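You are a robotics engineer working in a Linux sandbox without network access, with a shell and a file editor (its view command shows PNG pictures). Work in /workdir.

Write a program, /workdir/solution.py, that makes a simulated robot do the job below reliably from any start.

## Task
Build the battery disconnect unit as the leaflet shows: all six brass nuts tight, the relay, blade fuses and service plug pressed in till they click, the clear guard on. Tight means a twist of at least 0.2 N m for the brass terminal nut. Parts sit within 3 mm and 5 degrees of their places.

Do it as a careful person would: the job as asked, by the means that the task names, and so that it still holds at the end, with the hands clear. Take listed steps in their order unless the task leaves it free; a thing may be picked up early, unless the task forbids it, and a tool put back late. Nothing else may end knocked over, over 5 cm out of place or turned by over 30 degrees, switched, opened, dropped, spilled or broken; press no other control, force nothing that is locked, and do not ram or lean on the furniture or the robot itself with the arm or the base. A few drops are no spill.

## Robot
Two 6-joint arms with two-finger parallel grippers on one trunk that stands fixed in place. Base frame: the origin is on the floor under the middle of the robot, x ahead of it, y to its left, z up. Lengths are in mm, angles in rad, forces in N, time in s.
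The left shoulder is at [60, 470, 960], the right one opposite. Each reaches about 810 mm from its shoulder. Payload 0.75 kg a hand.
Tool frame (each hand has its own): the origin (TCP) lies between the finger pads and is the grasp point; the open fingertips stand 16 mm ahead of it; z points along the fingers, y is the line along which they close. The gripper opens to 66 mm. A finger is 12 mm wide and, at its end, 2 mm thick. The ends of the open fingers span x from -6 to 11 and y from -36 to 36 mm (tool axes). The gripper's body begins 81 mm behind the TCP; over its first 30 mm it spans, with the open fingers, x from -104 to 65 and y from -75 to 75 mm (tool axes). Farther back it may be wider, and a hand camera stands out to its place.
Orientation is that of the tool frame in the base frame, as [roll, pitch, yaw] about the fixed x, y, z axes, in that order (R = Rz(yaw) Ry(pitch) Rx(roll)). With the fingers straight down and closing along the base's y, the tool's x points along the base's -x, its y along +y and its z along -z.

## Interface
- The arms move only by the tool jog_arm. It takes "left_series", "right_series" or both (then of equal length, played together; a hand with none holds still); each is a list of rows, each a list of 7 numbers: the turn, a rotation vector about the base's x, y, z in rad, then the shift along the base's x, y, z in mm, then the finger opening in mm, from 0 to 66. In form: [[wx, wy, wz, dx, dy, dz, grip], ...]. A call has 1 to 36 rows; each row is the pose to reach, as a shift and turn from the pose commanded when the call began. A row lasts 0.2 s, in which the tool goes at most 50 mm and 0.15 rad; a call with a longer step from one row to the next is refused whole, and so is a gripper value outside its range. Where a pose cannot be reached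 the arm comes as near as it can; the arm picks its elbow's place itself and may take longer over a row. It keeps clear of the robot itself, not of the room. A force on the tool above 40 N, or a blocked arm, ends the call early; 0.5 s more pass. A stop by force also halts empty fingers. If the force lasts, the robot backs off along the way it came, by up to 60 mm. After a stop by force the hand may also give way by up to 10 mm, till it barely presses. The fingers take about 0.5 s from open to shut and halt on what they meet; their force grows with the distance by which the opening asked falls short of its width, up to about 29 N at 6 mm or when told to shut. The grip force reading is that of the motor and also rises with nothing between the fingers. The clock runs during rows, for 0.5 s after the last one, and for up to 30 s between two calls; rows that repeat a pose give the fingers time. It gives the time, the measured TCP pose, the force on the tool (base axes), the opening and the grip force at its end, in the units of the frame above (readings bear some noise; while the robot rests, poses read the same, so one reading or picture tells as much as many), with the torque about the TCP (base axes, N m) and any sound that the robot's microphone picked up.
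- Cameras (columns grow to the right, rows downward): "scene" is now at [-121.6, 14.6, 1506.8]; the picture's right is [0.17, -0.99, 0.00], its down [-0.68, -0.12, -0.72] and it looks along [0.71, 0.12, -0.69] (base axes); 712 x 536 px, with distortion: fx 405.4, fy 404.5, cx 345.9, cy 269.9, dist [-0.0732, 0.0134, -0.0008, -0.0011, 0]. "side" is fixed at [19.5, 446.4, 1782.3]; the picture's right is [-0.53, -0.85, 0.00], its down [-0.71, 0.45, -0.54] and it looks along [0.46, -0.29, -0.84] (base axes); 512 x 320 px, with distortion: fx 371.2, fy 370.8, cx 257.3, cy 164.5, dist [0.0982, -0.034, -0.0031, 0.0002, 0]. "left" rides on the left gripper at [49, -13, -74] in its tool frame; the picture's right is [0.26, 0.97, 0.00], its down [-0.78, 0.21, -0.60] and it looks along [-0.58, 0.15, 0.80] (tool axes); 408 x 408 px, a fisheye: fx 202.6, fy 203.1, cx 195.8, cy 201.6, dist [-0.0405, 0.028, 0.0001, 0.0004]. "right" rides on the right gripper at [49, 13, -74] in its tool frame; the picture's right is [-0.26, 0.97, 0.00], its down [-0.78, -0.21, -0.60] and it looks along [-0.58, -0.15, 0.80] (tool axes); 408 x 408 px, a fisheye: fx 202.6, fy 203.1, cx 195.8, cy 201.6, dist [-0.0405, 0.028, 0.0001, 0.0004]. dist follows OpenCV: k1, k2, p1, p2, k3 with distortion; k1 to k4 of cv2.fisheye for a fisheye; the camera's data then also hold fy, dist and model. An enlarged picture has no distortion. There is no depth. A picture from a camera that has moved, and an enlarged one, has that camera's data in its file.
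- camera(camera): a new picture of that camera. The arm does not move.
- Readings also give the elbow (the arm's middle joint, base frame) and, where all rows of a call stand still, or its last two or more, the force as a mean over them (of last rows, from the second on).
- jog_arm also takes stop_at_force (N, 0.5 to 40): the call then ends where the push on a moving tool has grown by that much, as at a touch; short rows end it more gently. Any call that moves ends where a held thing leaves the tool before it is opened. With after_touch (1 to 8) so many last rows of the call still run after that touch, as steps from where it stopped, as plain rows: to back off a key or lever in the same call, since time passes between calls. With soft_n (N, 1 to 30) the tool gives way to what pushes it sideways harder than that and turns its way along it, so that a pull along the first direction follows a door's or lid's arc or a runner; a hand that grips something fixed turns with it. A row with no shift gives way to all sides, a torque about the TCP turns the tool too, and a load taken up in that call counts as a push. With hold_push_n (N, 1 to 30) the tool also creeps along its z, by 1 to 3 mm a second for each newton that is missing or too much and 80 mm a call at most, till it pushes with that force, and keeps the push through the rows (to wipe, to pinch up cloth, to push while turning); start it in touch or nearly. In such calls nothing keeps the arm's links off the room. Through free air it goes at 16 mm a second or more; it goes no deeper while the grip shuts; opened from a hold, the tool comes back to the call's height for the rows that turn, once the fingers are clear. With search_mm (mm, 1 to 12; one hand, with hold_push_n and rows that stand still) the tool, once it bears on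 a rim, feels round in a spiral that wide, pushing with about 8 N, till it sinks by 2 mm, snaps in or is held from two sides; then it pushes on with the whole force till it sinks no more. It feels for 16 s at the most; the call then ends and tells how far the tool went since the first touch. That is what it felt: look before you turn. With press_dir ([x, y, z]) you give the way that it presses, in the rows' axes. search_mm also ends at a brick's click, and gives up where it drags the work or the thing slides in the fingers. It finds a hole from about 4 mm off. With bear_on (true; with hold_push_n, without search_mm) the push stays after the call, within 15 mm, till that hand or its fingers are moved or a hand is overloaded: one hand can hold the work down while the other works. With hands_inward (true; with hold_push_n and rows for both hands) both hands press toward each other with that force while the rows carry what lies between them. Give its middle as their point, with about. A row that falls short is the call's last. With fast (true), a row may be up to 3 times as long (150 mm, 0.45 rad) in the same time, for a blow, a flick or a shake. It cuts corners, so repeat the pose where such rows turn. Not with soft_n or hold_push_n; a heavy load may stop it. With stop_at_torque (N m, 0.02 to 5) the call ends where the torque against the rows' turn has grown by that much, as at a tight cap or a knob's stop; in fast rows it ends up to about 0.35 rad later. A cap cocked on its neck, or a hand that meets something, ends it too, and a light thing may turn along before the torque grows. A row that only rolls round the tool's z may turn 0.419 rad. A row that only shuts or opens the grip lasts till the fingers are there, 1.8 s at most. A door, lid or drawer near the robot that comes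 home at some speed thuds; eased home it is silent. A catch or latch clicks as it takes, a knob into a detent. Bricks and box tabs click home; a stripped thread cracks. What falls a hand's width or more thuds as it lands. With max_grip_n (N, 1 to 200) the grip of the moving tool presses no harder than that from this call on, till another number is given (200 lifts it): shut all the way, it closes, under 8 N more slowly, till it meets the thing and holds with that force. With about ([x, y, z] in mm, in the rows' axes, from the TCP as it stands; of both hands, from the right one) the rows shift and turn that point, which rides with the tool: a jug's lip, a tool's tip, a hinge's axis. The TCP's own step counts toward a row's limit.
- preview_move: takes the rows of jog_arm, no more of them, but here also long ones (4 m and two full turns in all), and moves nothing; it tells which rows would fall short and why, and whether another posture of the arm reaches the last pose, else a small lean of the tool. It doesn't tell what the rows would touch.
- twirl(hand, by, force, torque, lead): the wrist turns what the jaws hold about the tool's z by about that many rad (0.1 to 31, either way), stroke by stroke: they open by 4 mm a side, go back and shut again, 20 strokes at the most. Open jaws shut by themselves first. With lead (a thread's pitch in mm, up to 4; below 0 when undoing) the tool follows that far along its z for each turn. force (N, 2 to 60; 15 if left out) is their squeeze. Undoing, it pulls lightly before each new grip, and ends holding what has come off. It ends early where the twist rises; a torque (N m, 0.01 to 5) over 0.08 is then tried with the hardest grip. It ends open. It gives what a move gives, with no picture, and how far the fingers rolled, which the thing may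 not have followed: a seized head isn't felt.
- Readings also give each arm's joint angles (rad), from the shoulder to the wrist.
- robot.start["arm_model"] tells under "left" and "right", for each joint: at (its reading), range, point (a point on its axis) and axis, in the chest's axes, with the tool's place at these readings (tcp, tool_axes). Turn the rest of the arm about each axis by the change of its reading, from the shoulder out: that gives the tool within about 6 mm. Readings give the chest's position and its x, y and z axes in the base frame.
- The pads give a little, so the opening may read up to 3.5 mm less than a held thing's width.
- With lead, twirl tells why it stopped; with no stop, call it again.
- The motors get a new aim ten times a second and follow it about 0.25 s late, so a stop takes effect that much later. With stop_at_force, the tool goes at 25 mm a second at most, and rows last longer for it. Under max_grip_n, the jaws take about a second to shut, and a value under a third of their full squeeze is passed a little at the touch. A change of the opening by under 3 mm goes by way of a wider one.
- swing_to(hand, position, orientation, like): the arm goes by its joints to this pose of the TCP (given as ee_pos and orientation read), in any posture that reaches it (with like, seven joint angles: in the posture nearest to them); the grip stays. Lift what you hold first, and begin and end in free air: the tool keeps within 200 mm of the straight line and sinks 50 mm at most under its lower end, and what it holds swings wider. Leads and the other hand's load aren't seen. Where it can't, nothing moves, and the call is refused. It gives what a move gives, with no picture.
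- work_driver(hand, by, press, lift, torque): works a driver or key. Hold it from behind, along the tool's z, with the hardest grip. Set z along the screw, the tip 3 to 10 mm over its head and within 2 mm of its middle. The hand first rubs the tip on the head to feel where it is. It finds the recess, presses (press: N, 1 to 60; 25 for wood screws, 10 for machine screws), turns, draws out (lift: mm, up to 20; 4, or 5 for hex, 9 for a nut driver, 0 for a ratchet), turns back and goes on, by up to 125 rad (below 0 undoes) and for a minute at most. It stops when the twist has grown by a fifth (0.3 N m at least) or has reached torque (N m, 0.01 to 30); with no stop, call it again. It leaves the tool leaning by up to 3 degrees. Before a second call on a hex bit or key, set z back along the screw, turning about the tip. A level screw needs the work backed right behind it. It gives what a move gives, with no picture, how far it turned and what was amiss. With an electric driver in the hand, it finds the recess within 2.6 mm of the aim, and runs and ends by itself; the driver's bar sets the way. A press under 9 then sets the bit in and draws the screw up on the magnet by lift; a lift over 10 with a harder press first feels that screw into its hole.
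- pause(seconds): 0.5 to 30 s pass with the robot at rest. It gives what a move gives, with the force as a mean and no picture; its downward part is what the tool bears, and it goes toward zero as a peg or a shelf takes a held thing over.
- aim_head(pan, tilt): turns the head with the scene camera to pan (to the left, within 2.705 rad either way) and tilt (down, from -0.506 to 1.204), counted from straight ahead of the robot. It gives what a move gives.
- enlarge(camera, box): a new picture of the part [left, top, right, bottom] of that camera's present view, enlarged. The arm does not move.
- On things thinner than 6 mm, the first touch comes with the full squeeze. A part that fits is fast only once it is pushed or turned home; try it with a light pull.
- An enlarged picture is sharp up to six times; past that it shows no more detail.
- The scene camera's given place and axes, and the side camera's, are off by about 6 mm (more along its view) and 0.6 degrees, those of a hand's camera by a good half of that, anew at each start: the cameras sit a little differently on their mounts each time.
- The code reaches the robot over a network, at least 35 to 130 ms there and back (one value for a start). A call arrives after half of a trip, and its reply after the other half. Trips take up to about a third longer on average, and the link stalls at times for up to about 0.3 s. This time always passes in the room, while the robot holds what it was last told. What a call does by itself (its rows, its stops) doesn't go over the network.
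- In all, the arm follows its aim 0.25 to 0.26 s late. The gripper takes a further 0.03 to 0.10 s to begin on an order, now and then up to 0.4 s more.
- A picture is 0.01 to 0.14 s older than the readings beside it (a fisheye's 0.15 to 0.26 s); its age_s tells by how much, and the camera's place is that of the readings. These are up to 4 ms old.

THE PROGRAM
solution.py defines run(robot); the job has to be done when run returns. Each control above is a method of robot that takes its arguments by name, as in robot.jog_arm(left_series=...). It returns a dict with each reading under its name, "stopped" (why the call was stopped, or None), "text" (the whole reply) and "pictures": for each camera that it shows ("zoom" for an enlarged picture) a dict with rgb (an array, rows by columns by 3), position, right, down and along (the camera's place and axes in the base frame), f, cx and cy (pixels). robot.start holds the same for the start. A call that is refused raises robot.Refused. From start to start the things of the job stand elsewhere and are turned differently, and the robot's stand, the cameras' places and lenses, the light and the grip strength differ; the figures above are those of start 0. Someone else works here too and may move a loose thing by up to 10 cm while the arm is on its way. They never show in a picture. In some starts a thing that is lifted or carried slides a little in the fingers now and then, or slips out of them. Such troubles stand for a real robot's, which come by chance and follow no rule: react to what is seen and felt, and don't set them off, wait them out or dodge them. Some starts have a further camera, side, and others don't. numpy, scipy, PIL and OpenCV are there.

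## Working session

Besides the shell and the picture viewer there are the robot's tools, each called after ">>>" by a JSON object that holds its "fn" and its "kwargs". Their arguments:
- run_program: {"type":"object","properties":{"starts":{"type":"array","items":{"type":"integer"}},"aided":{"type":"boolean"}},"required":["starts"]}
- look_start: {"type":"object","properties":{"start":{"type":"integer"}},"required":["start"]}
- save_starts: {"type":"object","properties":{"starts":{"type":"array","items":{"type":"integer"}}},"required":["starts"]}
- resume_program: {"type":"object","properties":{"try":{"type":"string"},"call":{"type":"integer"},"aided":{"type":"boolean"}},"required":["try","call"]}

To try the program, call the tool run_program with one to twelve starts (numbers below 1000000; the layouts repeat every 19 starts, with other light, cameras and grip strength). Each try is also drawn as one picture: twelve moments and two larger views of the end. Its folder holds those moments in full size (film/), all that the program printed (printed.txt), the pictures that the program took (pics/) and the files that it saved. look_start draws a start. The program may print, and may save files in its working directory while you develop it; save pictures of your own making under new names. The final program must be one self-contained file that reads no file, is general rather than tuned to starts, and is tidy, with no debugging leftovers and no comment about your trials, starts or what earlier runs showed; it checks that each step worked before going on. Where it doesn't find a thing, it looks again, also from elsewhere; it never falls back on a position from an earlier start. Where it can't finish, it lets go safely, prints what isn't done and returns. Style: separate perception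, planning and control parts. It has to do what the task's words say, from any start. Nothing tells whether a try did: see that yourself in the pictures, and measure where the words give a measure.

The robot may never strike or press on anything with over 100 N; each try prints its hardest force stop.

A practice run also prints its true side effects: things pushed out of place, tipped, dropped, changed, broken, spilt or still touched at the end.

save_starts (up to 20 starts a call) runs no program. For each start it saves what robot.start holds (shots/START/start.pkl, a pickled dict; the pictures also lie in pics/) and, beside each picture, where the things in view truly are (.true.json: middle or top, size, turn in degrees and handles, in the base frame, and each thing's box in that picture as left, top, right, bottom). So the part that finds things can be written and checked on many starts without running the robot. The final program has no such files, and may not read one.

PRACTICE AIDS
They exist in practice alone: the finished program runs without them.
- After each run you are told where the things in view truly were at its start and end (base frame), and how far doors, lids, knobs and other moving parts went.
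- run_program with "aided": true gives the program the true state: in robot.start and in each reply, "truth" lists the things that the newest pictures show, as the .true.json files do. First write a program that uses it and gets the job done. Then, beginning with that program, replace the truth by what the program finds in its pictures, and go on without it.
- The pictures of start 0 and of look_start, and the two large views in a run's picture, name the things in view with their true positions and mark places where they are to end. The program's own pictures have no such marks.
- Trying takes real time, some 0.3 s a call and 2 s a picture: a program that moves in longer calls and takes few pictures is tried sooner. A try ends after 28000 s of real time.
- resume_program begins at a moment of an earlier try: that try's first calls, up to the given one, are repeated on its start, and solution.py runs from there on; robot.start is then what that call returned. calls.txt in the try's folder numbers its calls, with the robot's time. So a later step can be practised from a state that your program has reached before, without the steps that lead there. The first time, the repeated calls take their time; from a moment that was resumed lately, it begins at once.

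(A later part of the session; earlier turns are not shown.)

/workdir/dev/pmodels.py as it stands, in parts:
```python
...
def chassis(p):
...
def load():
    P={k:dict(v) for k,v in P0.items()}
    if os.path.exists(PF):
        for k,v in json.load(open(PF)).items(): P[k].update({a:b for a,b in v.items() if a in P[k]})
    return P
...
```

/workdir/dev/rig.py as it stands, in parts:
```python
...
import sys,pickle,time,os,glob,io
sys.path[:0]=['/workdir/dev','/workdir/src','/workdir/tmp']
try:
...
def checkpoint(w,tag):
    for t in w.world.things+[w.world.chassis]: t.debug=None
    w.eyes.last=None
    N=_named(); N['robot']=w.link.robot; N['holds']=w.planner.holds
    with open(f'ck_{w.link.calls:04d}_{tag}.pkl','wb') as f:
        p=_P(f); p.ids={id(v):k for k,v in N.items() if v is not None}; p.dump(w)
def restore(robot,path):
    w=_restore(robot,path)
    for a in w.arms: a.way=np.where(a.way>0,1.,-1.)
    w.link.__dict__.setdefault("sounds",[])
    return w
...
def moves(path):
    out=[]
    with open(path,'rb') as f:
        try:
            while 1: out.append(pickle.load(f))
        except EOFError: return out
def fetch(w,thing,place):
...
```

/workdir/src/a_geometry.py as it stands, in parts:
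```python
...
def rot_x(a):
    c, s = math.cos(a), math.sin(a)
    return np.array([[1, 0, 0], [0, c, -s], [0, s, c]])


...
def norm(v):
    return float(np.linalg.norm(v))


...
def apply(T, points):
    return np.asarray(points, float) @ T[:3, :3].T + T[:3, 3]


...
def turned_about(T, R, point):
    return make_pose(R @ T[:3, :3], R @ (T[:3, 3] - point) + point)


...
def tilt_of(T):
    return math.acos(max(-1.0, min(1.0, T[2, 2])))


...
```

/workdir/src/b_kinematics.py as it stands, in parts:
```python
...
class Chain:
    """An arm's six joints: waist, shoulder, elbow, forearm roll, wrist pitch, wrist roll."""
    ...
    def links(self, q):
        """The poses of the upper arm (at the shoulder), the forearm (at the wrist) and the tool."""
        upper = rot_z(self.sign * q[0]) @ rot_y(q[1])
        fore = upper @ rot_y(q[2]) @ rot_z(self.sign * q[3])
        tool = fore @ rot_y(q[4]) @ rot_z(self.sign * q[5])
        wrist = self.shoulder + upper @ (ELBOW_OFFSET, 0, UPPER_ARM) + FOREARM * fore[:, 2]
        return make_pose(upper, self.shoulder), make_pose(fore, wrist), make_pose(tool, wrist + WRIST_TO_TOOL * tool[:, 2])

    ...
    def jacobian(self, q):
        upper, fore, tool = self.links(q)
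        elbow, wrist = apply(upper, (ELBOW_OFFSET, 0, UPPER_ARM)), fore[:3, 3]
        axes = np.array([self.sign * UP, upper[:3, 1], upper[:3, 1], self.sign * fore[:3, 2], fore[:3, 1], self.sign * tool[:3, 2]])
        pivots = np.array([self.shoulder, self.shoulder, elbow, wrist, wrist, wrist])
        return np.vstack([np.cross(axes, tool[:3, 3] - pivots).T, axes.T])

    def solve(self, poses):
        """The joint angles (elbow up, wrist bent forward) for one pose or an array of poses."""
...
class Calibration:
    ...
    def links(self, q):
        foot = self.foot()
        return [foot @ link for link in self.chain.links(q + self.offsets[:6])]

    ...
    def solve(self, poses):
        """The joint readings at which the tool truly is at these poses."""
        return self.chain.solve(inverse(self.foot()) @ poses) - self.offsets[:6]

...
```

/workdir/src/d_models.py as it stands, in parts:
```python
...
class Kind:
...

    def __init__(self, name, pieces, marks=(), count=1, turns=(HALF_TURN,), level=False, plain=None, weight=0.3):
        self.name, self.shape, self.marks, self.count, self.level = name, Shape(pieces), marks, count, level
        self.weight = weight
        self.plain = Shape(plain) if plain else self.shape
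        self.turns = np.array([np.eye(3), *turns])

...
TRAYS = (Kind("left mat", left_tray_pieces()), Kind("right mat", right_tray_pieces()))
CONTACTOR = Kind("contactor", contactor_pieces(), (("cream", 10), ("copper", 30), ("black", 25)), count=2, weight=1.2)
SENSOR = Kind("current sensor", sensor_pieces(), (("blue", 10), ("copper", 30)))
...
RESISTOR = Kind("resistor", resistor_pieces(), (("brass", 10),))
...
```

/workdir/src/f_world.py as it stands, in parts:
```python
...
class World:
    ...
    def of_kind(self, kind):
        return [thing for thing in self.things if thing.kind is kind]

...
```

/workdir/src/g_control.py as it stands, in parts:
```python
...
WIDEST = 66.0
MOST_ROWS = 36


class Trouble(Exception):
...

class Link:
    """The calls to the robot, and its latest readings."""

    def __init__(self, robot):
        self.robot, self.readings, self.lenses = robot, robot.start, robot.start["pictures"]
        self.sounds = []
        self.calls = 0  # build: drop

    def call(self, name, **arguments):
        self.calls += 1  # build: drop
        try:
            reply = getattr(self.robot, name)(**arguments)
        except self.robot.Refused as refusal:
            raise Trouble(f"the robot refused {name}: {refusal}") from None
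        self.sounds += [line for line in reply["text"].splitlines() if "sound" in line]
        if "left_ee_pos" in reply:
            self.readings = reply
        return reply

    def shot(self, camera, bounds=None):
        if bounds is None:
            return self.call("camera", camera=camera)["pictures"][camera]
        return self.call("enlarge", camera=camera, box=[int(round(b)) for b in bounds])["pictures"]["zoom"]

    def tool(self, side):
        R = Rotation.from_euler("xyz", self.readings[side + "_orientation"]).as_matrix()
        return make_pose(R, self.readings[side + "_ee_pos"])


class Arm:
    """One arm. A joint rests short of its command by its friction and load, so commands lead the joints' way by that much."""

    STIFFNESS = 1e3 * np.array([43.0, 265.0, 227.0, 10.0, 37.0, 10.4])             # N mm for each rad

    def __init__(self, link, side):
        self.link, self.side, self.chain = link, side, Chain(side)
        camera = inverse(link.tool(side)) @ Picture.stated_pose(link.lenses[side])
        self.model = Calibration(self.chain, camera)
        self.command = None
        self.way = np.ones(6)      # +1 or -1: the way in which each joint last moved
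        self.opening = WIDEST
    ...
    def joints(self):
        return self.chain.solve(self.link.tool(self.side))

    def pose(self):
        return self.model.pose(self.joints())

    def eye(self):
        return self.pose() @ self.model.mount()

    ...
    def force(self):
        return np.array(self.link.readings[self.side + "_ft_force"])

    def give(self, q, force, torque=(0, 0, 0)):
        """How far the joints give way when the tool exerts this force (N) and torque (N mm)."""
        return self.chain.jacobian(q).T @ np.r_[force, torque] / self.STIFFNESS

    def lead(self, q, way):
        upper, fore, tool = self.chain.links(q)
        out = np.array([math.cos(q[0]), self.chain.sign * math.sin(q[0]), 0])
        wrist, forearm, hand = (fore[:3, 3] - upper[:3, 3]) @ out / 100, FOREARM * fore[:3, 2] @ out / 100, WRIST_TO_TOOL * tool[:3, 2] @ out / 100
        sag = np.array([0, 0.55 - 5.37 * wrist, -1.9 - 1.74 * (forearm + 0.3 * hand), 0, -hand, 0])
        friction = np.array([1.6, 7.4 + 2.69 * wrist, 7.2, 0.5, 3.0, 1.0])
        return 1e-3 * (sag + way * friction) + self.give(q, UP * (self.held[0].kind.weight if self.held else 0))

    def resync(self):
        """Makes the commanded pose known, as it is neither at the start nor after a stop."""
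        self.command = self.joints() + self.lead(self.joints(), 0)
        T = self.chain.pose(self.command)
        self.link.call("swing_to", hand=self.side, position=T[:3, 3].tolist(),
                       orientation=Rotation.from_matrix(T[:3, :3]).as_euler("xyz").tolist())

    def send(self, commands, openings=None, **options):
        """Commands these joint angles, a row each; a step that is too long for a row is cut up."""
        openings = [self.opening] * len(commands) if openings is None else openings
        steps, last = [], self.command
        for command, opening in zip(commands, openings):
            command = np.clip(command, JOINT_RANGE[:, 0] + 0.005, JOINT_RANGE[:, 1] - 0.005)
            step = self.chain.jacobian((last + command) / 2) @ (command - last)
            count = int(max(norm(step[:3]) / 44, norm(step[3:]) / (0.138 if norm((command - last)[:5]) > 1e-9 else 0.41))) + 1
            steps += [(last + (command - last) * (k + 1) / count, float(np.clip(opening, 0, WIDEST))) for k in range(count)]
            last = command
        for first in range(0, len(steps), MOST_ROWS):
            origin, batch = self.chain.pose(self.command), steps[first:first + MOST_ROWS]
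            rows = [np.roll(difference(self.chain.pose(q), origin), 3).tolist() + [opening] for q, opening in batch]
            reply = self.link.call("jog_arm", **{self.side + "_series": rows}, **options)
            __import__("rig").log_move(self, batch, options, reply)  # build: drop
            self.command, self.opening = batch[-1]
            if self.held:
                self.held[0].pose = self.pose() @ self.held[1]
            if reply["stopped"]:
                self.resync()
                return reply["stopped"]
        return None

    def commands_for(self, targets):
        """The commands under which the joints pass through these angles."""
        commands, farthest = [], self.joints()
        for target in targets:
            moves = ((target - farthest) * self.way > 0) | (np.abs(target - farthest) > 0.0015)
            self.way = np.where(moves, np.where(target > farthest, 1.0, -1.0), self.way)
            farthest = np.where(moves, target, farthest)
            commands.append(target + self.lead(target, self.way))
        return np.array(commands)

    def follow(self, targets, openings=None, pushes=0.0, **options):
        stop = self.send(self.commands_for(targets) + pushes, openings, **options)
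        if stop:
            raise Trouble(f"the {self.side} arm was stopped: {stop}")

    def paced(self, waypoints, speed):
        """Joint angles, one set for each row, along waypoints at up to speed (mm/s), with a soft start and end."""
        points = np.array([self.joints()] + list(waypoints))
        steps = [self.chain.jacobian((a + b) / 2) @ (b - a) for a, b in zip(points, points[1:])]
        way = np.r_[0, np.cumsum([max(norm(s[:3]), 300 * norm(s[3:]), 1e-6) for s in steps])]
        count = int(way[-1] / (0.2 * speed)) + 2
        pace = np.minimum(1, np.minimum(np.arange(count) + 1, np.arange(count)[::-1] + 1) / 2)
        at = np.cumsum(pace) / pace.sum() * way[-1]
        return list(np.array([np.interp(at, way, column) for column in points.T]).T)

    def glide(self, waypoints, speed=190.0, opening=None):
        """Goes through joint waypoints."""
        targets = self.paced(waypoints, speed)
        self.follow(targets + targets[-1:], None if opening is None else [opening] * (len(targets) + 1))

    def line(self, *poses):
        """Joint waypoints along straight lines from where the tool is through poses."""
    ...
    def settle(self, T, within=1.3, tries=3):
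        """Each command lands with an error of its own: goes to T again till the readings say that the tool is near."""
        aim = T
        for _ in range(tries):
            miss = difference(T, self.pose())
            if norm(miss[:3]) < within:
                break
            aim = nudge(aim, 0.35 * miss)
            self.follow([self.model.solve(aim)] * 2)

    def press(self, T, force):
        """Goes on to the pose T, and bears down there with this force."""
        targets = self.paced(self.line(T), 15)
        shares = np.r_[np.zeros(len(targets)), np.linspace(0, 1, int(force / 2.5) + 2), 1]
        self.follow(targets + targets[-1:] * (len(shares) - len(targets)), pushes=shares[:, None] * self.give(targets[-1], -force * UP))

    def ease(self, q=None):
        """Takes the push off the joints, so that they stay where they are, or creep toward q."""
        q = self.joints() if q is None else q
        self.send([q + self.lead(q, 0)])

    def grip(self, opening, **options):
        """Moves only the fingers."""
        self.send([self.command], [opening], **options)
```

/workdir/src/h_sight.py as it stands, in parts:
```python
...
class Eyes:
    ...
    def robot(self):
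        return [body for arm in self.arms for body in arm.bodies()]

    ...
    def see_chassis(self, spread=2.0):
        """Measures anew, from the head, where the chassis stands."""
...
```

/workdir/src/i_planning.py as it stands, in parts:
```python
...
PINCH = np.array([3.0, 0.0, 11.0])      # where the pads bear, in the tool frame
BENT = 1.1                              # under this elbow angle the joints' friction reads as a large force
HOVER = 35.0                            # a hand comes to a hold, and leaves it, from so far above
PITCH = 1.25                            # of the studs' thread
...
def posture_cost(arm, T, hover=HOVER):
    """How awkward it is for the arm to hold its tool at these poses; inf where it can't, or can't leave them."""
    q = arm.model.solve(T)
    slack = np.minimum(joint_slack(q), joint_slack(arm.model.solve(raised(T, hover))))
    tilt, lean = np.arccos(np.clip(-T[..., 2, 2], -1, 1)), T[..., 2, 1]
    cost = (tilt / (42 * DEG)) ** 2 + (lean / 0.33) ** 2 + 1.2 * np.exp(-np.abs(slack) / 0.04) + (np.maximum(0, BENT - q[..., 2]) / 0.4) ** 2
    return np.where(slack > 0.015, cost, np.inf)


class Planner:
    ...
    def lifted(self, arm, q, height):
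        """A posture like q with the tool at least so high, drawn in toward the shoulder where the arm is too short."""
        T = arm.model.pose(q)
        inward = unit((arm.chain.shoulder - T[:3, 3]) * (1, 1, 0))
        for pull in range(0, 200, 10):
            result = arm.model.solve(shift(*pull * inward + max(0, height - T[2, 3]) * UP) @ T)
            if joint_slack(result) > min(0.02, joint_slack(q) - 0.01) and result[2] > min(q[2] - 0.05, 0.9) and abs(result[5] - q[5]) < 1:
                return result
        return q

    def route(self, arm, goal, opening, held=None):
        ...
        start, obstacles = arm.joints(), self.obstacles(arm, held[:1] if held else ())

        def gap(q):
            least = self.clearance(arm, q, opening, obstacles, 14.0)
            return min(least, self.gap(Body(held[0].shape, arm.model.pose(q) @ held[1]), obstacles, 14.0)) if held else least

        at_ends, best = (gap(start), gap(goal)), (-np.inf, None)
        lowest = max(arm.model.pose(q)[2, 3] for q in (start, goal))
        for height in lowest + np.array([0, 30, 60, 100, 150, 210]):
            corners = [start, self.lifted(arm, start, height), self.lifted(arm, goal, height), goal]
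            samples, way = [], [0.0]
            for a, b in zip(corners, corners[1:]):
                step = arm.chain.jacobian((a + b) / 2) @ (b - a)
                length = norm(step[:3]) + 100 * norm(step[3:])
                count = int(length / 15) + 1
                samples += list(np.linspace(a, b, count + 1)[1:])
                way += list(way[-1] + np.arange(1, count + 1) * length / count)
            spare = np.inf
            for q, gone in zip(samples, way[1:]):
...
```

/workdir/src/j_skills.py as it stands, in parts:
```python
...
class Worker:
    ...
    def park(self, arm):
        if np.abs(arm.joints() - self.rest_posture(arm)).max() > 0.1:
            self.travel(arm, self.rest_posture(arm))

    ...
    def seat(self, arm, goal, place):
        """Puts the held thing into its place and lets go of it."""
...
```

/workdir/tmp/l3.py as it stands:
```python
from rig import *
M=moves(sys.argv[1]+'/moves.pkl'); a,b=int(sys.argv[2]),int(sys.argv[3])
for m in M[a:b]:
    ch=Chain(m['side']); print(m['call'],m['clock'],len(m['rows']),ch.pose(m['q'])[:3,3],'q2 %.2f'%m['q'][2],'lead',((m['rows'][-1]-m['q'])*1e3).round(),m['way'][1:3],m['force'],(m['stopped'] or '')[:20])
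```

>>> {"fn": "resume_program", "kwargs": {"try": "020_start4", "call": 104}}

```text
start 4: the program ran to its end; ended at 259 s after 29 calls; force stops 0; side effects: none; picture: runs/022_start4/film.png
truly, at the start (base frame, mm): disconnect unit chassis middle [492.0, -28.0, 778.0], turned -90.0 degrees; contactor middle [603.0, -262.0, 773.0], turned -90.0 degrees; contactor middle [705.0, -361.0, 765.0], turned -53.0 degrees; main fuse middle [528.0, -262.0, 764.0], turned -90.0 degrees; current sensor middle [361.0, -455.0, 759.0], turned -179.0 degrees; barrier plate middle [469.0, 280.0, 780.0], turned -90.0 degrees; precharge resistor middle [351.0, -80.0, 749.0], turned 98.0 degrees; clear touch guard middle [656.0, 312.0, 795.0], turned 156.0 degrees; brass terminal nut middle [310.0, 168.0, 749.0], turned 11.0 degrees; brass terminal nut middle [426.0, 182.0, 756.0], turned 160.0 degrees; brass terminal nut middle [294.0, 246.0, 748.0], turned 121.0 degrees; brass terminal nut middle [319.0, 16.0, 748.0], turned 157.0 degrees; brass terminal nut middle [301.0, 335.0, 752.0], turned 92.0 degrees; brass terminal nut middle [523.0, 172.0, 756.0], turned -82.0 degrees; precharge relay middle [373.0, -295.0, 763.0], turned 52.0 degrees; yellow blade fuse middle [532.0, -494.0, 744.0], turned 129.0 degrees
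truly, at the end (base frame, mm): disconnect unit chassis middle [388.0, -27.0, 778.0], turned -90.0 degrees; contactor middle [603.0, -262.0, 773.0], turned -90.0 degrees; contactor middle [705.0, -361.0, 765.0], turned -53.0 degrees; main fuse middle [528.0, -262.0, 764.0], turned -90.0 degrees; current sensor middle [361.0, -455.0, 759.0], turned -179.0 degrees; barrier plate middle [469.0, 280.0, 780.0], turned -90.0 degrees; precharge resistor middle [448.0, -225.0, 757.0], turned -22.0 degrees; clear touch guard middle [656.0, 312.0, 795.0], turned 156.0 degrees; brass terminal nut middle [310.0, 168.0, 749.0], turned 11.0 degrees; brass terminal nut middle [426.0, 182.0, 756.0], turned 160.0 degrees; brass terminal nut middle [294.0, 246.0, 748.0], turned 121.0 degrees; brass terminal nut middle [368.0, 213.0, 756.0], turned -55.0 degrees; brass terminal nut middle [301.0, 335.0, 752.0], turned 92.0 degrees; brass terminal nut middle [523.0, 172.0, 756.0], turned -82.0 degrees; precharge relay middle [373.0, -295.0, 763.0], turned 52.0 degrees; yellow blade fuse middle [532.0, -494.0, 744.0], turned 129.0 degrees
RESTORE differs 0.519615242270672
down 0 [-0.06 -0.48 -1.18  0.05  0.38  0.41] [-3.1 -1.4  4.9]
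down 4 [-0.02 -0.5  -1.26  0.03  0.23  0.33] [ 2.   2.8 11.1]
down 8 [-0.01 -0.5  -1.46 -0.05  0.18  0.37] [-4.8 -4.2 16.1]
down 12 [ 0.18 -0.63 -2.03  0.06 -0.11  0.49] [10.3 14.5 19.8]
down 16 [-0.17 -0.8  -2.56 -0.1   0.01  0.95] [ 4.   1.9 23.1]
down 20 [-0.71 -0.99 -3.46 -0.22  0.22  0.96] [-0.8 -3.4 27. ]
go 10.0 [-10.83  -3.24  -2.66  -0.2   -0.15  -0.28] [ 1.99 -3.18 -2.66] [ 25.1  14.6 -12.8] False
go 11.0 [-20.44  -3.77  -2.56  -0.18  -0.07  -0.35] [ 2.41 -3.67 -2.56] [ 26.1  12.8 -11.8] False
go 12.2 [-31.69  -3.88  -2.07  -0.32   0.13  -0.15] [ 0.77 -3.74 -2.07] [ 26.3  12.1 -11.8] False
go 12.6 [-41.86  -3.8   -1.94  -0.32   0.06  -0.18] [ 1.84 -3.61 -1.94] [27.4 12.1 -9.6] False
go 13.5 [-52.81  -3.49  -1.99  -0.24  -0.04  -0.17] [ 1.07 -3.26 -1.99] [26.2  7.9 -8.7] False
go 14.0 [-63.66  -3.17  -1.57  -0.31   0.05  -0.31] [ 1.16 -2.89 -1.57] [25.8  8.8 -9.1] False
go 14.6 [-75.74  -2.92  -1.61  -0.29  -0.02  -0.33] [-0.06 -2.6  -1.61] [ 26.9   9.2 -10.1] False
go 14.5 [-88.91  -2.46  -1.51  -0.42   0.18   0.01] [-1.15 -2.09 -1.51] [25.9 10.5 -9.8] False
go 14.0 [-101.13   -2.29   -1.17   -0.4     0.12    0.05] [-0.21 -1.86 -1.17] [25.6  8.  -9. ] False
go 13.8 [-108.39   -2.53   -1.36   -0.31    0.05    0.07] [-0.11 -2.07 -1.36] [ 26.3   9.1 -10.5] False
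True [ 4.45  2.87  0.01 -0.   -0.   -0.74] [ 4.28  0.41  0.01 -0.   -0.   -0.74]
```

```bash
cd /workdir
sed -i 's/np.array(\[43.0, 265.0, 227.0, 10.0, 37.0, 10.4\])             #/np.array([120.0, 165.0, 220.0, 100.0, 100.0, 100.0])        #/' src/g_control.py; sed -i 's/weight=1.2)/weight=0.85)/; s/weight=0.3)/weight=0.2)/' src/d_models.py; ls runs/022_start4/*.pkl
cat > solution.py <<'E'
import sys; sys.path.insert(0,'/workdir/dev')
from rig import *
import traceback
def run(robot):
    w=restore(robot,'022_start4/ck_*dragged.pkl'); W=w.world
    for t in W.of_kind(RESISTOR): t.pose=t.pose@turned_about(np.eye(4),rot_x(math.pi),np.array([0,0,8.7])) if t.pose[2,2]<0 else t.pose
    for place in BARS+[PLATE]+SMALL_PARTS+[COVER,SERVICE]:
        print('==',place.name,w.link.calls,w.link.readings['clock'],'f',__import__('rig')._n)
        thing=min([t for t in W.of_kind(place.kind) if not t.place],key=lambda t:norm(t.pose[:3,3]-W.chassis.pose[:3,3]))
        try:
            arm,goal=fetch(w,thing,place); w.seat(arm,goal,place)
            w.park(arm); w.eyes.see_chassis()
            checkpoint(w,place.name.replace(' ','_'))
        except Exception as e:
            print(traceback.format_exc()[-300:])
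            if any(a.held for a in w.arms): return
E
```

```text
runs/022_start4/ck_0133_dragged.pkl
runs/022_start4/moves.pkl
```

>>> {"fn": "resume_program", "kwargs": {"try": "022_start4", "call": 133}}

```text
start 4: the program ran to its end; ended at 318 s after 37 calls; force stops 1, the hardest at 40 N; side effects: du contactor is still touched; picture: runs/023_start4/film.png
truly, at the start (base frame, mm): disconnect unit chassis middle [492.0, -28.0, 778.0], turned -90.0 degrees; contactor middle [603.0, -262.0, 773.0], turned -90.0 degrees; contactor middle [705.0, -361.0, 765.0], turned -53.0 degrees; main fuse middle [528.0, -262.0, 764.0], turned -90.0 degrees; current sensor middle [361.0, -455.0, 759.0], turned -179.0 degrees; barrier plate middle [469.0, 280.0, 780.0], turned -90.0 degrees; precharge resistor middle [351.0, -80.0, 749.0], turned 98.0 degrees; clear touch guard middle [656.0, 312.0, 795.0], turned 156.0 degrees; brass terminal nut middle [310.0, 168.0, 749.0], turned 11.0 degrees; brass terminal nut middle [426.0, 182.0, 756.0], turned 160.0 degrees; brass terminal nut middle [294.0, 246.0, 748.0], turned 121.0 degrees; brass terminal nut middle [319.0, 16.0, 748.0], turned 157.0 degrees; brass terminal nut middle [301.0, 335.0, 752.0], turned 92.0 degrees; brass terminal nut middle [523.0, 172.0, 756.0], turned -82.0 degrees; precharge relay middle [373.0, -295.0, 763.0], turned 52.0 degrees; yellow blade fuse middle [532.0, -494.0, 744.0], turned 129.0 degrees
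truly, at the end (base frame, mm): disconnect unit chassis middle [388.0, -27.0, 778.0], turned -90.0 degrees; contactor middle [459.0, -75.0, 781.0], turned -90.0 degrees; contactor middle [697.0, -363.0, 800.0], turned -53.0 degrees; main fuse middle [528.0, -262.0, 764.0], turned -90.0 degrees; current sensor middle [361.0, -455.0, 759.0], turned -179.0 degrees; barrier plate middle [469.0, 280.0, 780.0], turned -90.0 degrees; precharge resistor middle [448.0, -225.0, 757.0], turned -22.0 degrees; clear touch guard middle [656.0, 312.0, 795.0], turned 156.0 degrees; brass terminal nut middle [310.0, 168.0, 749.0], turned 11.0 degrees; brass terminal nut middle [426.0, 182.0, 756.0], turned 160.0 degrees; brass terminal nut middle [294.0, 246.0, 748.0], turned 121.0 degrees; brass terminal nut middle [368.0, 213.0, 756.0], turned -55.0 degrees; brass terminal nut middle [301.0, 335.0, 752.0], turned 92.0 degrees; brass terminal nut middle [523.0, 172.0, 756.0], turned -82.0 degrees; precharge relay middle [373.0, -295.0, 763.0], turned 52.0 degrees; yellow blade fuse middle [532.0, -494.0, 744.0], turned 129.0 degrees
RESTORE differs 0.3000000000000493
== back contactor 133 259.3 f [0]
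cost 0.3 right True tilt 15 15 0.2s
take: off 0.3970071147518827 0.31969243883317866
at grasp [ 0.6   0.09 -1.06  0.02 -0.06 -0.07]
width 41.6 41.4 26.1
in hand [ 0.07  0.3  -0.48 -0.07 -0.31  0.22] 41.6
aim [-0.39 -0.33  0.1  -0.21 -0.25 -0.26] [-0.05 -0.5  -0.17 -0.04 -0.2  -0.01]
enter 0 15.2 [ 0.49 -0.22  7.84 -0.2  -0.38  0.2 ] [2.5 1.9 3. ]
press 2 [-0.26  0.71 -0.17  0.29  0.01 -0.02] [13.6  8.8 10.3] []
seated back contactor [ 0.17  1.12 -0.38  1.38 -0.41 -0.08]
== front contactor 158 294.7 f [5]
cost 1.7 right True tilt 31 30 0.0s
take: off 10.066444656772031 0.44221286526129283
cost 1.4 right True tilt 31 30 0.0s
take: off 0.5638001229202122 1.4896214695693957
at grasp [ 0.11 -0.43 -0.68  0.31 -0.02 -0.  ]
width 41.8 41.4 26.1
in hand [ 0.25 -0.09 -0.37  0.12 -0.73 -0.02] 41.8
ntrol.py", line 135, in follow
    raise Trouble(f"the {self.side} arm was stopped: {stop}")
g_control.Trouble: the right arm was stopped: stopped in row 4 (right hand): the force on the tool passed its limit at 40 N (the readings are from after the stop); the commanded pose is now the measured one
```

```bash
cd /workdir; ./py tmp/l3.py runs/023_start4 -7 100;  cat > tmp/f4.py <<'E'
from rig import *
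M=moves('runs/023_start4/moves.pkl'); m=M[-1]; ch=Chain(m['side'])
last=m['before']
for q in m['rows'][:7]:
    f=np.array([.3,.98+.37*norm((ch.links(q)[1][:3,3]-ch.shoulder)[:2])/100,1.85,.23,.59,.15]); J=ch.jacobian(q).copy(); J[:3]/=1e3
    A=np.linalg.inv(J.T)[:3]; print(ch.pose(q)[:3,3],q,np.sign(q-last),A@(-np.sign(q-last)*f),norm(A@(-np.sign(q-last)*f))); last=q
E
./py tmp/f4.py
```

```text
159 299.7 21 [ 706.3 -359.8  813.6] q2 0.94 lead [ -3.  -9. -11.   1.   0.  -5.] [1. 1.] [-5.3 -0.7  4.9] 
162 308.4 36 [ 691.3 -353.8  876.1] q2 0.82 lead [ -5. -14.   8.  -4. -18.   4.] [1. 1.] [-10.2  -2.2   4. ] 
163 309.5 3 [ 698.2 -351.6  823.3] q2 0.83 lead [ -4. -10.  10.  -7. -10.   9.] [1. 1.] [7.2 3.3 6.1] 
165 311.7 7 [ 698.2 -353.6  786.6] q2 0.81 lead [ 4. -6. -4. -5.  2.  2.] [1. 1.] [8.6 1.8 4.7] 
166 313.2 1 [ 697.5 -353.7  786.1] q2 0.81 lead [ 2. -7. -4. -1. -2. -0.] [1. 1.] [-21.8  -8.8   4.6] 
167 314.7 5 [ 696.  -353.9  812.9] q2 0.81 lead [  1. -68. -18.  -1.   5.  -6.] [-1. -1.] [  6.6   2.1 -12.8] 
169 316.8 36 [ 691.4 -355.5  821.6] q2 0.81 lead [ 199. -577.  213.  523.  318. 1900.] [1. 1.] [ 3.9  0.9 -0.1] stopped in row 4 (ri
[ 704.54 -350.26  867.12] [ 0.31  0.96  0.79 -0.5   1.03 -2.03] [ 1. -1.  1.  1.  1. -1.] [33.49 10.06 -2.14] 35.032529459974164
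[ 701.13 -351.29  890.79] [ 0.31  0.91  0.79 -0.49  1.07 -2.05] [ 1. -1.  1.  1.  1. -1.] [33.48 10.11 -0.69] 34.9825748832769
[ 696.74 -352.48  914.24] [ 0.31  0.87  0.79 -0.49  1.1  -2.07] [ 1. -1.  1.  1.  1. -1.] [33.4  10.13  0.76] 34.90882086171486
[ 691.38 -353.82  937.42] [ 0.31  0.83  0.79 -0.48  1.14 -2.09] [ 1. -1.  1.  1.  1. -1.] [33.24 10.12  2.21] 34.811659763867105
[ 685.09 -355.32  960.3 ] [ 0.31  0.79  0.79 -0.47  1.18 -2.11] [ 1. -1.  1.  1.  1. -1.] [32.99 10.09  3.64] 34.691493992979666
[ 675.69 -357.68  977.46] [ 0.32  0.75  0.81 -0.47  1.22 -2.12] [ 1. -1.  1.  1.  1. -1.] [32.01  9.8   4.56] 33.78763220688982
[ 667.71 -359.44  999.64] [ 0.32  0.71  0.81 -0.46  1.25 -2.14] [ 1. -1.  1.  1.  1. -1.] [31.64  9.73  5.92] 33.63027300965451
```

```bash
cd /workdir
cat > tmp/c3.py <<'E'
from rig import *
KN={k.name:k for k in PARTS}
for s in range(19):
    d=pickle.load(open(f'tmp/det{s}.pkl','rb')); sh=[Chain(x).shoulder for x in SIDES]
    r=[(min(norm((apply(T,KN[n].shape.middle)-q)[:2]) for q in sh),n,tilt_of(T)/DEG) for n,T in d['things']]
    print(s,[f'{n} {x:.0f} t{t:.0f}' for x,n,t in sorted(r)[::-1] if x>640])
E
./py tmp/c3.py
```

```text
0 ['contactor 712 t1', 'contactor 666 t1', 'green blade fuse 660 t89']
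1 ['contactor 679 t15', 'contactor 654 t1']
2 ['main fuse 671 t169']
3 ['service plug 655 t0']
4 ['contactor 653 t1']
5 ['main fuse 694 t74', 'guard 649 t0']
6 []
7 ['current sensor 650 t19']
8 ['contactor 728 t16', 'contactor 696 t1', 'blue blade fuse 691 t74', 'guard 685 t0']
9 ['contactor 662 t15']
10 ['contactor 699 t2', 'main fuse 698 t90']
11 ['green blade fuse 652 t88', 'contactor 642 t1']
12 ['main fuse 672 t180', 'service plug 667 t90']
13 ['main fuse 652 t180']
14 ['contactor 712 t1']
15 []
16 ['green blade fuse 721 t86', 'contactor 695 t1']
17 ['contactor 722 t2', 'contactor 673 t1']
18 ['current sensor 646 t1']
```

```bash
cd /workdir; python3 - <<'E'
p='src/g_control.py'; s=open(p).read()
s=s.replace('''MOST_ROWS = 36
''','''MOST_ROWS = 36
BENT = 1.1      # with the elbow straighter than this, friction reads as a force near the stop's limit when the arm draws in
''')
s=s.replace('''class Link:''','''class Stopped(Trouble):
    """A move was cut short."""


class Link:''')
s=s.replace('''            self.way = np.where(moves, np.where(target > farthest, 1.0, -1.0), self.way)
''','''            before, self.way = self.way, np.where(moves, np.where(target > farthest, 1.0, -1.0), self.way)
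            if target[2] < BENT and (self.way[1:3] == -before[1:3]).all() and before[1] == before[2]:
                commands.append(farthest + self.lead(farthest, np.r_[before[0], 1.2, -1.8, before[3:]]))
''')
a=s.index('    def follow(self'); b=s.index('    def paced(')
s=s[:a]+'''    def follow(self, targets, opening=None, **options):
        stop = self.send(self.commands_for(targets), opening, **options)
        if stop:
            raise Stopped(f"the {self.side} arm was stopped: {stop}")

    def staired(self, targets):
        """The same way, but a nearly straight elbow does not bend while the shoulder lifts: it waits, and bends afterwards."""
        points, result = [self.joints()] + targets, []
        for draws_in, steps in itertools.groupby(zip(points, targets), lambda s: s[0][2] < BENT - 0.06 and s[1][1] < s[0][1] and s[1][2] > s[0][2] - 0.003):
            steps = list(steps)
            if not draws_in:
                result += [q for _, q in steps]
                continue
            for k, (_, q) in enumerate(steps, 1):
                result.append(q + (q[2] - steps[0][0][2] + 0.006 * k) * np.array([0, 0, -1, 0, math.cos(q[3]), 0]) - (0, 0.002, 0, 0, 0, 0))
            result += list(np.linspace(result[-1], steps[-1][1], int((steps[-1][1] - result[-1])[2] / 0.07) + 2)[1:])
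        return result

'''+s[b:]
s=s.replace('''        targets = self.paced(waypoints, speed)
        self.follow(targets + targets[-1:], None if opening is None else [opening] * (len(targets) + 1))
''','''        targets = self.staired(self.paced(waypoints, speed))
        self.follow(targets + targets[-1:], opening)
''')
s=s.replace('''    def send(self, commands, openings=None, **options):
        """Commands these joint angles, a row each; a step that is too long for a row is cut up."""
        openings = [self.opening] * len(commands) if openings is None else openings
        steps, last = [], self.command
        for command, opening in zip(commands, openings):
''','''    def send(self, commands, opening=None, **options):
        """Commands these joint angles, a row each; a step that is too long for a row is cut up."""
        opening = self.opening if opening is None else opening
        steps, last = [], self.command
        for command in commands:
''')
s=s.replace("self.send([self.command], [opening], **options)","self.send([self.command], opening, **options)")
s=s.replace("            self.follow([self.model.solve(aim)] * 2)","            self.follow(self.staired([self.model.solve(aim)] * 2))")
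a=s.index('        targets = self.paced(self.line(T), 15)'); b=s.index('    def ease(')
s=s[:a]+'''        commands = list(self.commands_for(self.paced(self.line(T), 15)))
        push = self.give(self.model.solve(T), -force * UP)
        return self.send(commands + [commands[-1] + share * push for share in np.r_[np.linspace(0, 1, int(force / 2.5) + 2)[1:], 1]])

'''+s[b:]
open(p,'w').write(s)
p='src/i_planning.py'; s=open(p).read()
s=s.replace("BENT = 1.1                              # under this elbow angle the joints' friction reads as a large force\n","")
s=s.replace("(np.maximum(0, BENT - q[..., 2]) / 0.4) ** 2","(np.maximum(0, BENT + 0.25 - q[..., 2]) / 0.3) ** 2")
s=s.replace("result[2] > min(q[2] - 0.05, 0.9)","result[2] > BENT")
s=s.replace('''        for height in lowest + np.array([0, 30, 60, 100, 150, 210]):
            corners = [start, self.lifted(arm, start, height), self.lifted(arm, goal, height), goal]
''','''        for rise in (None, 0, 30, 60, 100, 150, 210):
            corners = [start] + [self.lifted(arm, q, lowest + rise) for q in (start, goal) if rise is not None] + [goal]
''')
open(p,'w').write(s)
E
sed -i "s#022_start4/ck_\*dragged.pkl#023_start4/ck_*back_contactor.pkl#; s#BARS+\[PLATE\]#BARS[1:]+[PLATE]#; /of_kind(RESISTOR)/d" solution.py; ./py -c "from rig import *"
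```

```text
(no output)
```

>>> {"fn": "resume_program", "kwargs": {"try": "023_start4", "call": 158}}

```text
start 4: the program ran to its end; ended at 314 s after 15 calls; force stops 1, the hardest at 40 N; side effects: du contactor is still touched; picture: runs/024_start4/film.png
truly, at the start (base frame, mm): disconnect unit chassis middle [492.0, -28.0, 778.0], turned -90.0 degrees; contactor middle [603.0, -262.0, 773.0], turned -90.0 degrees; contactor middle [705.0, -361.0, 765.0], turned -53.0 degrees; main fuse middle [528.0, -262.0, 764.0], turned -90.0 degrees; current sensor middle [361.0, -455.0, 759.0], turned -179.0 degrees; barrier plate middle [469.0, 280.0, 780.0], turned -90.0 degrees; precharge resistor middle [351.0, -80.0, 749.0], turned 98.0 degrees; clear touch guard middle [656.0, 312.0, 795.0], turned 156.0 degrees; brass terminal nut middle [310.0, 168.0, 749.0], turned 11.0 degrees; brass terminal nut middle [426.0, 182.0, 756.0], turned 160.0 degrees; brass terminal nut middle [294.0, 246.0, 748.0], turned 121.0 degrees; brass terminal nut middle [319.0, 16.0, 748.0], turned 157.0 degrees; brass terminal nut middle [301.0, 335.0, 752.0], turned 92.0 degrees; brass terminal nut middle [523.0, 172.0, 756.0], turned -82.0 degrees; precharge relay middle [373.0, -295.0, 763.0], turned 52.0 degrees; yellow blade fuse middle [532.0, -494.0, 744.0], turned 129.0 degrees
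truly, at the end (base frame, mm): disconnect unit chassis middle [388.0, -27.0, 778.0], turned -90.0 degrees; contactor middle [459.0, -75.0, 781.0], turned -90.0 degrees; contactor middle [682.0, -368.0, 780.0], turned -54.0 degrees; main fuse middle [528.0, -262.0, 764.0], turned -90.0 degrees; current sensor middle [361.0, -455.0, 759.0], turned -179.0 degrees; barrier plate middle [469.0, 280.0, 780.0], turned -90.0 degrees; precharge resistor middle [448.0, -225.0, 757.0], turned -22.0 degrees; clear touch guard middle [656.0, 312.0, 795.0], turned 156.0 degrees; brass terminal nut middle [310.0, 168.0, 749.0], turned 11.0 degrees; brass terminal nut middle [426.0, 182.0, 756.0], turned 160.0 degrees; brass terminal nut middle [294.0, 246.0, 748.0], turned 121.0 degrees; brass terminal nut middle [368.0, 213.0, 756.0], turned -55.0 degrees; brass terminal nut middle [301.0, 335.0, 752.0], turned 92.0 degrees; brass terminal nut middle [523.0, 172.0, 756.0], turned -82.0 degrees; precharge relay middle [373.0, -295.0, 763.0], turned 52.0 degrees; yellow blade fuse middle [532.0, -494.0, 744.0], turned 129.0 degrees
RESTORE differs 0.31622776601680197
== front contactor 158 294.7 f [0]
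cost 2.9 right True tilt 31 30 0.2s
take: off 9.848417215939657 0.5081245401455846
cost 2.5 right True tilt 31 30 0.1s
take: off 0.3798948113856354 0.264949580582893
at grasp [-0.57 -0.44 -0.59 -0.14  0.19 -0.01]
width 42.0 41.4 26.3
in hand [-0.71 -0.04 -0.37 -0.44 -0.46  0.09] 42.0
ntrol.py", line 142, in follow
    raise Stopped(f"the {self.side} arm was stopped: {stop}")
g_control.Stopped: the right arm was stopped: stopped in row 7 (right hand): the force on the tool passed its limit at 40 N (the readings are from after the stop); the commanded pose is now the measured one
```

```bash
cd /workdir; ./py tmp/l3.py runs/024_start4 -7 100; sed -i 's/023_start4/024_start4/; s/\[:7\]/[:14]/' tmp/f4.py; ./py tmp/f4.py
```

```text
162 301.6 5 [ 698.4 -357.4  815.5] q2 1.00 lead [  0. -16. -13.   2.   3.  -7.] [1. 1.] [14.4  3.6  1.9] 
165 304.0 6 [ 700.1 -357.2  786.4] q2 0.99 lead [  1. -10.  -5.  -1.  -6.  -3.] [1. 1.] [-10.   -3.8   5.1] 
166 305.2 3 [ 704.9 -354.9  793.8] q2 0.98 lead [  1. -50. -12.  -4.   4.   3.] [-1. -1.] [22.2  7.9 -8. ] 
167 306.3 3 [ 701.6 -357.3  789.4] q2 0.98 lead [ 1. -8. -0. -1.  1.  2.] [1. 1.] [6.6 2.4 3.5] 
168 307.8 1 [ 701.4 -357.4  789. ] q2 0.98 lead [ 1. -8. -0.  1.  0. -0.] [1. 1.] [-6.7 -1.9  3.9] 
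169 310.5 11 [ 694.7 -358.5  796.6] q2 0.98 lead [ -0. -50.  -8.   2.   0.  -7.] [1. 1.] [25.4  6.8 -7.5] 
172 313.5 36 [ 681.2 -363.1  803.5] q2 0.97 lead [  263.  -602.   180.   580.   493. -1463.] [1. 1.] [-1.7  0.4 -0.9] stopped in row 7 (ri
[ 701.9  -355.22  808.55] [ 0.27  0.96  0.96 -0.42  0.79  0.83] [ 1.  1. -1. -1. -1.  1.] [-25.63  -7.65   5.84] 27.374566245202526
[ 704.23 -355.13  832.03] [ 0.27  0.93  0.96 -0.42  0.8   0.83] [ 1. -1. -1.  1.  1. -1.] [-5.4  -1.88 -7.13] 9.139934254446965
[ 705.72 -355.24  855.51] [ 0.27  0.89  0.96 -0.41  0.82  0.82] [ 1. -1. -1.  1.  1. -1.] [-5.15 -1.81 -7.32] 9.131851691830084
[ 702.77 -356.94  885.62] [ 0.27  0.84  0.95 -0.41  0.87  0.81] [ 1. -1. -1.  1.  1. -1.] [-4.81 -1.75 -7.55] 9.121825194105902
[ 698.16 -358.84  915.48] [ 0.27  0.79  0.95 -0.4   0.93  0.8 ] [ 1. -1. -1.  1.  1. -1.] [-4.5  -1.68 -7.77] 9.129989141683726
[ 691.91 -360.94  945.  ] [ 0.27  0.74  0.94 -0.39  0.98  0.78] [ 1. -1. -1.  1.  1. -1.] [-4.2  -1.62 -7.97] 9.156778121784104
[ 684.02 -363.24  974.09] [ 0.27  0.69  0.94 -0.38  1.03  0.77] [ 1. -1. -1.  1.  1. -1.] [-3.94 -1.57 -8.17] 9.203047750218396
[ 680.57 -362.06  952.75] [ 0.27  0.69  1.   -0.38  0.98  0.77] [ 0.  1.  1.  1. -1.  0.] [3.09 1.51 7.45] 8.207141889593512
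[ 676.3  -361.2   909.22] [ 0.27  0.73  1.05 -0.38  0.94  0.77] [ 0.  1.  1.  1. -1.  0.] [3.22 1.52 7.2 ] 8.033204564398499
[ 672.89 -362.01  933.78] [ 0.27  0.69  1.06 -0.38  0.96  0.76] [ 1. -1.  1.  1.  1. -1.] [23.58  6.11 -0.28] 24.364543285690164
[ 668.5  -363.06  958.04] [ 0.27  0.64  1.06 -0.38  0.98  0.76] [ 1. -1.  1.  1.  1. -1.] [23.29  6.05  0.73] 24.07391745141271
[ 659.11 -364.97  979.56] [ 0.27  0.59  1.08 -0.37  1.01  0.74] [ 1. -1.  1.  1.  1. -1.] [22.77  5.93  1.64] 23.590183980074805
[ 648.77 -367.04 1000.57] [ 0.28  0.54  1.1  -0.36  1.04  0.73] [ 1. -1.  1.  1.  1. -1.] [22.22  5.8   2.52] 23.105452401650012
[ 637.51 -369.28 1021.05] [ 0.28  0.49  1.11 -0.35  1.08  0.72] [ 1. -1.  1.  1.  1. -1.] [21.64  5.65  3.35] 22.619935983363337
```

```bash
cd /workdir; sed -i 's/m=M\[-1\]/m=M[int(sys.argv[1])]/' tmp/f4.py; ./py tmp/f4.py -2;  ./py tmp/f4.py -5; ./py tmp/f4.py -4
```

```text
[ 707.83 -354.81  800.74] [ 0.26  0.98  0.96 -0.44  0.74  0.86] [ 1.  1. -1. -1.  1.  1.] [-29.72  -9.6    4.44] 31.54714748235431
[ 713.74 -353.51  840.07] [ 0.26  0.92  0.96 -0.44  0.75  0.85] [-1. -1. -1.  1.  1. -1.] [-5.74 -0.82 -7.19] 9.233726857363134
[ 713.45 -353.97  853.13] [ 0.26  0.9   0.96 -0.43  0.77  0.84] [-1. -1. -1.  1.  1. -1.] [-5.59 -0.78 -7.3 ] 9.225037954745492
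[ 709.02 -355.04  822.76] [ 0.26  0.95  0.95 -0.43  0.77  0.84] [ 1.  1. -1.  0.  0.  0.] [-29.19  -8.43   3.87] 30.62709476279121
[ 703.86 -355.62  814.15] [ 0.26  0.95  0.98 -0.43  0.76  0.84] [-1. -1.  1.  1. -1.  0.] [29.66  9.22 -3.46] 31.253563172691063
[ 708.46 -354.25  818.78] [ 0.26  0.95  0.96 -0.43  0.76  0.84] [ 1.  1. -1.  0.  0.  0.] [-28.78  -8.32   4.11] 30.239200795026232
[ 711.49 -354.09  860.32] [ 0.26  0.88  0.96 -0.42  0.79  0.83] [-1. -1.  1.  1.  1. -1.] [25.88  7.71 -3.71] 27.258499456727506
[ 711.64 -354.3   868.54] [ 0.26  0.87  0.96 -0.42  0.8   0.82] [-1. -1. -1.  1.  1. -1.] [-5.39 -0.72 -7.42] 9.19599983861644
[ 707.89 -355.07  838.28] [ 0.26  0.92  0.95 -0.42  0.8   0.82] [ 1.  1. -1.  0.  0.  0.] [-29.26  -8.45   3.02] 30.602837905533583
[ 703.74 -355.9   831.72] [ 0.26  0.92  0.97 -0.42  0.79  0.82] [-1. -1.  1.  1. -1.  0.] [30.05  9.3  -2.43] 31.5465042910449
[ 703.74 -355.9   831.72] [ 0.26  0.92  0.97 -0.42  0.79  0.82] [0. 0. 0. 0. 0. 0.] [0. 0. 0.] 0.0
[ 706.47 -354.21  795.76] [ 0.26  0.99  0.97 -0.44  0.73  0.87] [ 1.  1. -1.  1.  1.  1.] [-30.51  -9.33   4.29] 32.1926669144426
[ 714.56 -352.31  831.13] [ 0.26  0.93  0.97 -0.44  0.73  0.86] [-1. -1. -1. -1. -1. -1.] [-0.56  0.93 -4.49] 4.617620797321586
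[ 714.56 -352.31  831.13] [ 0.26  0.93  0.97 -0.44  0.73  0.86] [0. 0. 0. 0. 0. 0.] [0. 0. 0.] 0.0
[ 711.15 -351.94  803.34] [ 0.26  0.98  0.96 -0.44  0.72  0.85] [ 1.  1. -1.  1. -1. -1.] [-27.55  -6.94   5.58] 28.9541685986786
[ 702.59 -356.36  794.37] [ 0.26  0.98  0.98 -0.44  0.73  0.86] [-1. -1.  1. -1.  1.  1.] [26.64  6.72 -5.9 ] 28.09621495406593
[ 702.59 -356.36  794.37] [ 0.26  0.98  0.98 -0.44  0.73  0.86] [0. 0. 0. 0. 0. 0.] [0. 0. 0.] 0.0
```

```bash
cd /workdir; tail -3 runs/024_start4/calls.txt; cat > solution.py <<'E'
import sys; sys.path.insert(0,'/workdir/dev')
from rig import *
def run(robot):
    w=restore(robot,'023_start4/ck_*back_contactor.pkl'); w.link.readings=robot.start
    arm=w.arms[1]; arm.opening=0; arm.resync(); Arm.staired=lambda s,t:t
    def go(q,speed):
        t=arm.paced([q],speed); return arm.send(arm.commands_for(t+t[-1:]))
    def sure(q):
        for _ in range(6):
            if not go(q,40): return
        print('cannot')
    q0=arm.joints(); q0[1]-=0.2; q0[4]+=0.2
    for loaded in (1,0):
        if not loaded:
            arm=w.arms[0]; arm.resync(); q0=np.array([0.2,0.7,1,0,0.9,0])
        for q2 in (1.1,0.95,0.8):
            base=q0.copy(); base[2]=q2; base[1]+=(q0[2]-q2)/2; out=[]
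            for name,d in (('up--',(-.17,-.03)),('up-+',(-.17,.03)),('in',(-.08,.16))):
                for speed in (30,70,150):
                    n=''
                    for k in range(2):
                        sure(base); q=base.copy(); q[1:3]+=d; q[4]-=sum(d)
                        n+='X' if go(q,speed) else '.'
                    out.append(f'{name}{speed}:{n}')
                out.append('%.0f'%norm(arm.force()))
            print(loaded,q2,' '.join(out))
E
```

```text
171 310.6 s enlarge
172 313.5 s jog_arm
173 314.3 s swing_to
```

>>> {"fn": "resume_program", "kwargs": {"try": "024_start4", "call": 173}}

```text
start 4: the program ran to its end; ended at 893 s after 227 calls; force stops 9, the hardest at 40 N; side effects: du contactor is still touched; picture: runs/025_start4/film.png
truly, at the start (base frame, mm): disconnect unit chassis middle [492.0, -28.0, 778.0], turned -90.0 degrees; contactor middle [603.0, -262.0, 773.0], turned -90.0 degrees; contactor middle [705.0, -361.0, 765.0], turned -53.0 degrees; main fuse middle [528.0, -262.0, 764.0], turned -90.0 degrees; current sensor middle [361.0, -455.0, 759.0], turned -179.0 degrees; barrier plate middle [469.0, 280.0, 780.0], turned -90.0 degrees; precharge resistor middle [351.0, -80.0, 749.0], turned 98.0 degrees; clear touch guard middle [656.0, 312.0, 795.0], turned 156.0 degrees; brass terminal nut middle [310.0, 168.0, 749.0], turned 11.0 degrees; brass terminal nut middle [426.0, 182.0, 756.0], turned 160.0 degrees; brass terminal nut middle [294.0, 246.0, 748.0], turned 121.0 degrees; brass terminal nut middle [319.0, 16.0, 748.0], turned 157.0 degrees; brass terminal nut middle [301.0, 335.0, 752.0], turned 92.0 degrees; brass terminal nut middle [523.0, 172.0, 756.0],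 turned -82.0 degrees; precharge relay middle [373.0, -295.0, 763.0], turned 52.0 degrees; yellow blade fuse middle [532.0, -494.0, 744.0], turned 129.0 degrees
truly, at the end (base frame, mm): disconnect unit chassis middle [388.0, -27.0, 778.0], turned -90.0 degrees; contactor middle [459.0, -75.0, 781.0], turned -90.0 degrees; contactor middle [685.0, -370.0, 872.0], turned -57.0 degrees; main fuse middle [528.0, -262.0, 764.0], turned -90.0 degrees; current sensor middle [361.0, -455.0, 759.0], turned -179.0 degrees; barrier plate middle [469.0, 280.0, 780.0], turned -90.0 degrees; precharge resistor middle [448.0, -225.0, 757.0], turned -22.0 degrees; clear touch guard middle [656.0, 312.0, 795.0], turned 156.0 degrees; brass terminal nut middle [310.0, 168.0, 749.0], turned 11.0 degrees; brass terminal nut middle [426.0, 182.0, 756.0], turned 160.0 degrees; brass terminal nut middle [294.0, 246.0, 748.0], turned 121.0 degrees; brass terminal nut middle [368.0, 213.0, 756.0], turned -55.0 degrees; brass terminal nut middle [301.0, 335.0, 752.0], turned 92.0 degrees; brass terminal nut middle [523.0, 172.0, 756.0], turned -82.0 degrees; precharge relay middle [373.0, -295.0, 763.0], turned 52.0 degrees; yellow blade fuse middle [532.0, -494.0, 744.0], turned 129.0 degrees
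RESTORE differs 526.8784489804076
1 1.1 up--30:.. up--70:.. up--150:.. 13 up-+30:.. up-+70:.. up-+150:.. 22 in30:.. in70:.. in150:.. 29
1 0.95 up--30:.. up--70:.. up--150:.. 13 up-+30:.. up-+70:.. up-+150:.. 33 in30:.. in70:.. in150:.. 31
1 0.8 up--30:.. up--70:.. up--150:XX 3 up-+30:.. up-+70:.. up-+150:XX 3 in30:.. in70:XX in150:XX 13
0 1.1 up--30:.. up--70:.. up--150:.. 9 up-+30:.. up-+70:.. up-+150:.. 25 in30:.. in70:.. in150:.. 26
0 0.95 up--30:.. up--70:.. up--150:.. 8 up-+30:.. up-+70:.. up-+150:.. 29 in30:.. in70:.. in150:.. 30
0 0.8 up--30:.. up--70:.. up--150:.. 10 up-+30:.. up-+70:.. up-+150:.. 33 in30:.. in70:.. in150:.. 33
```

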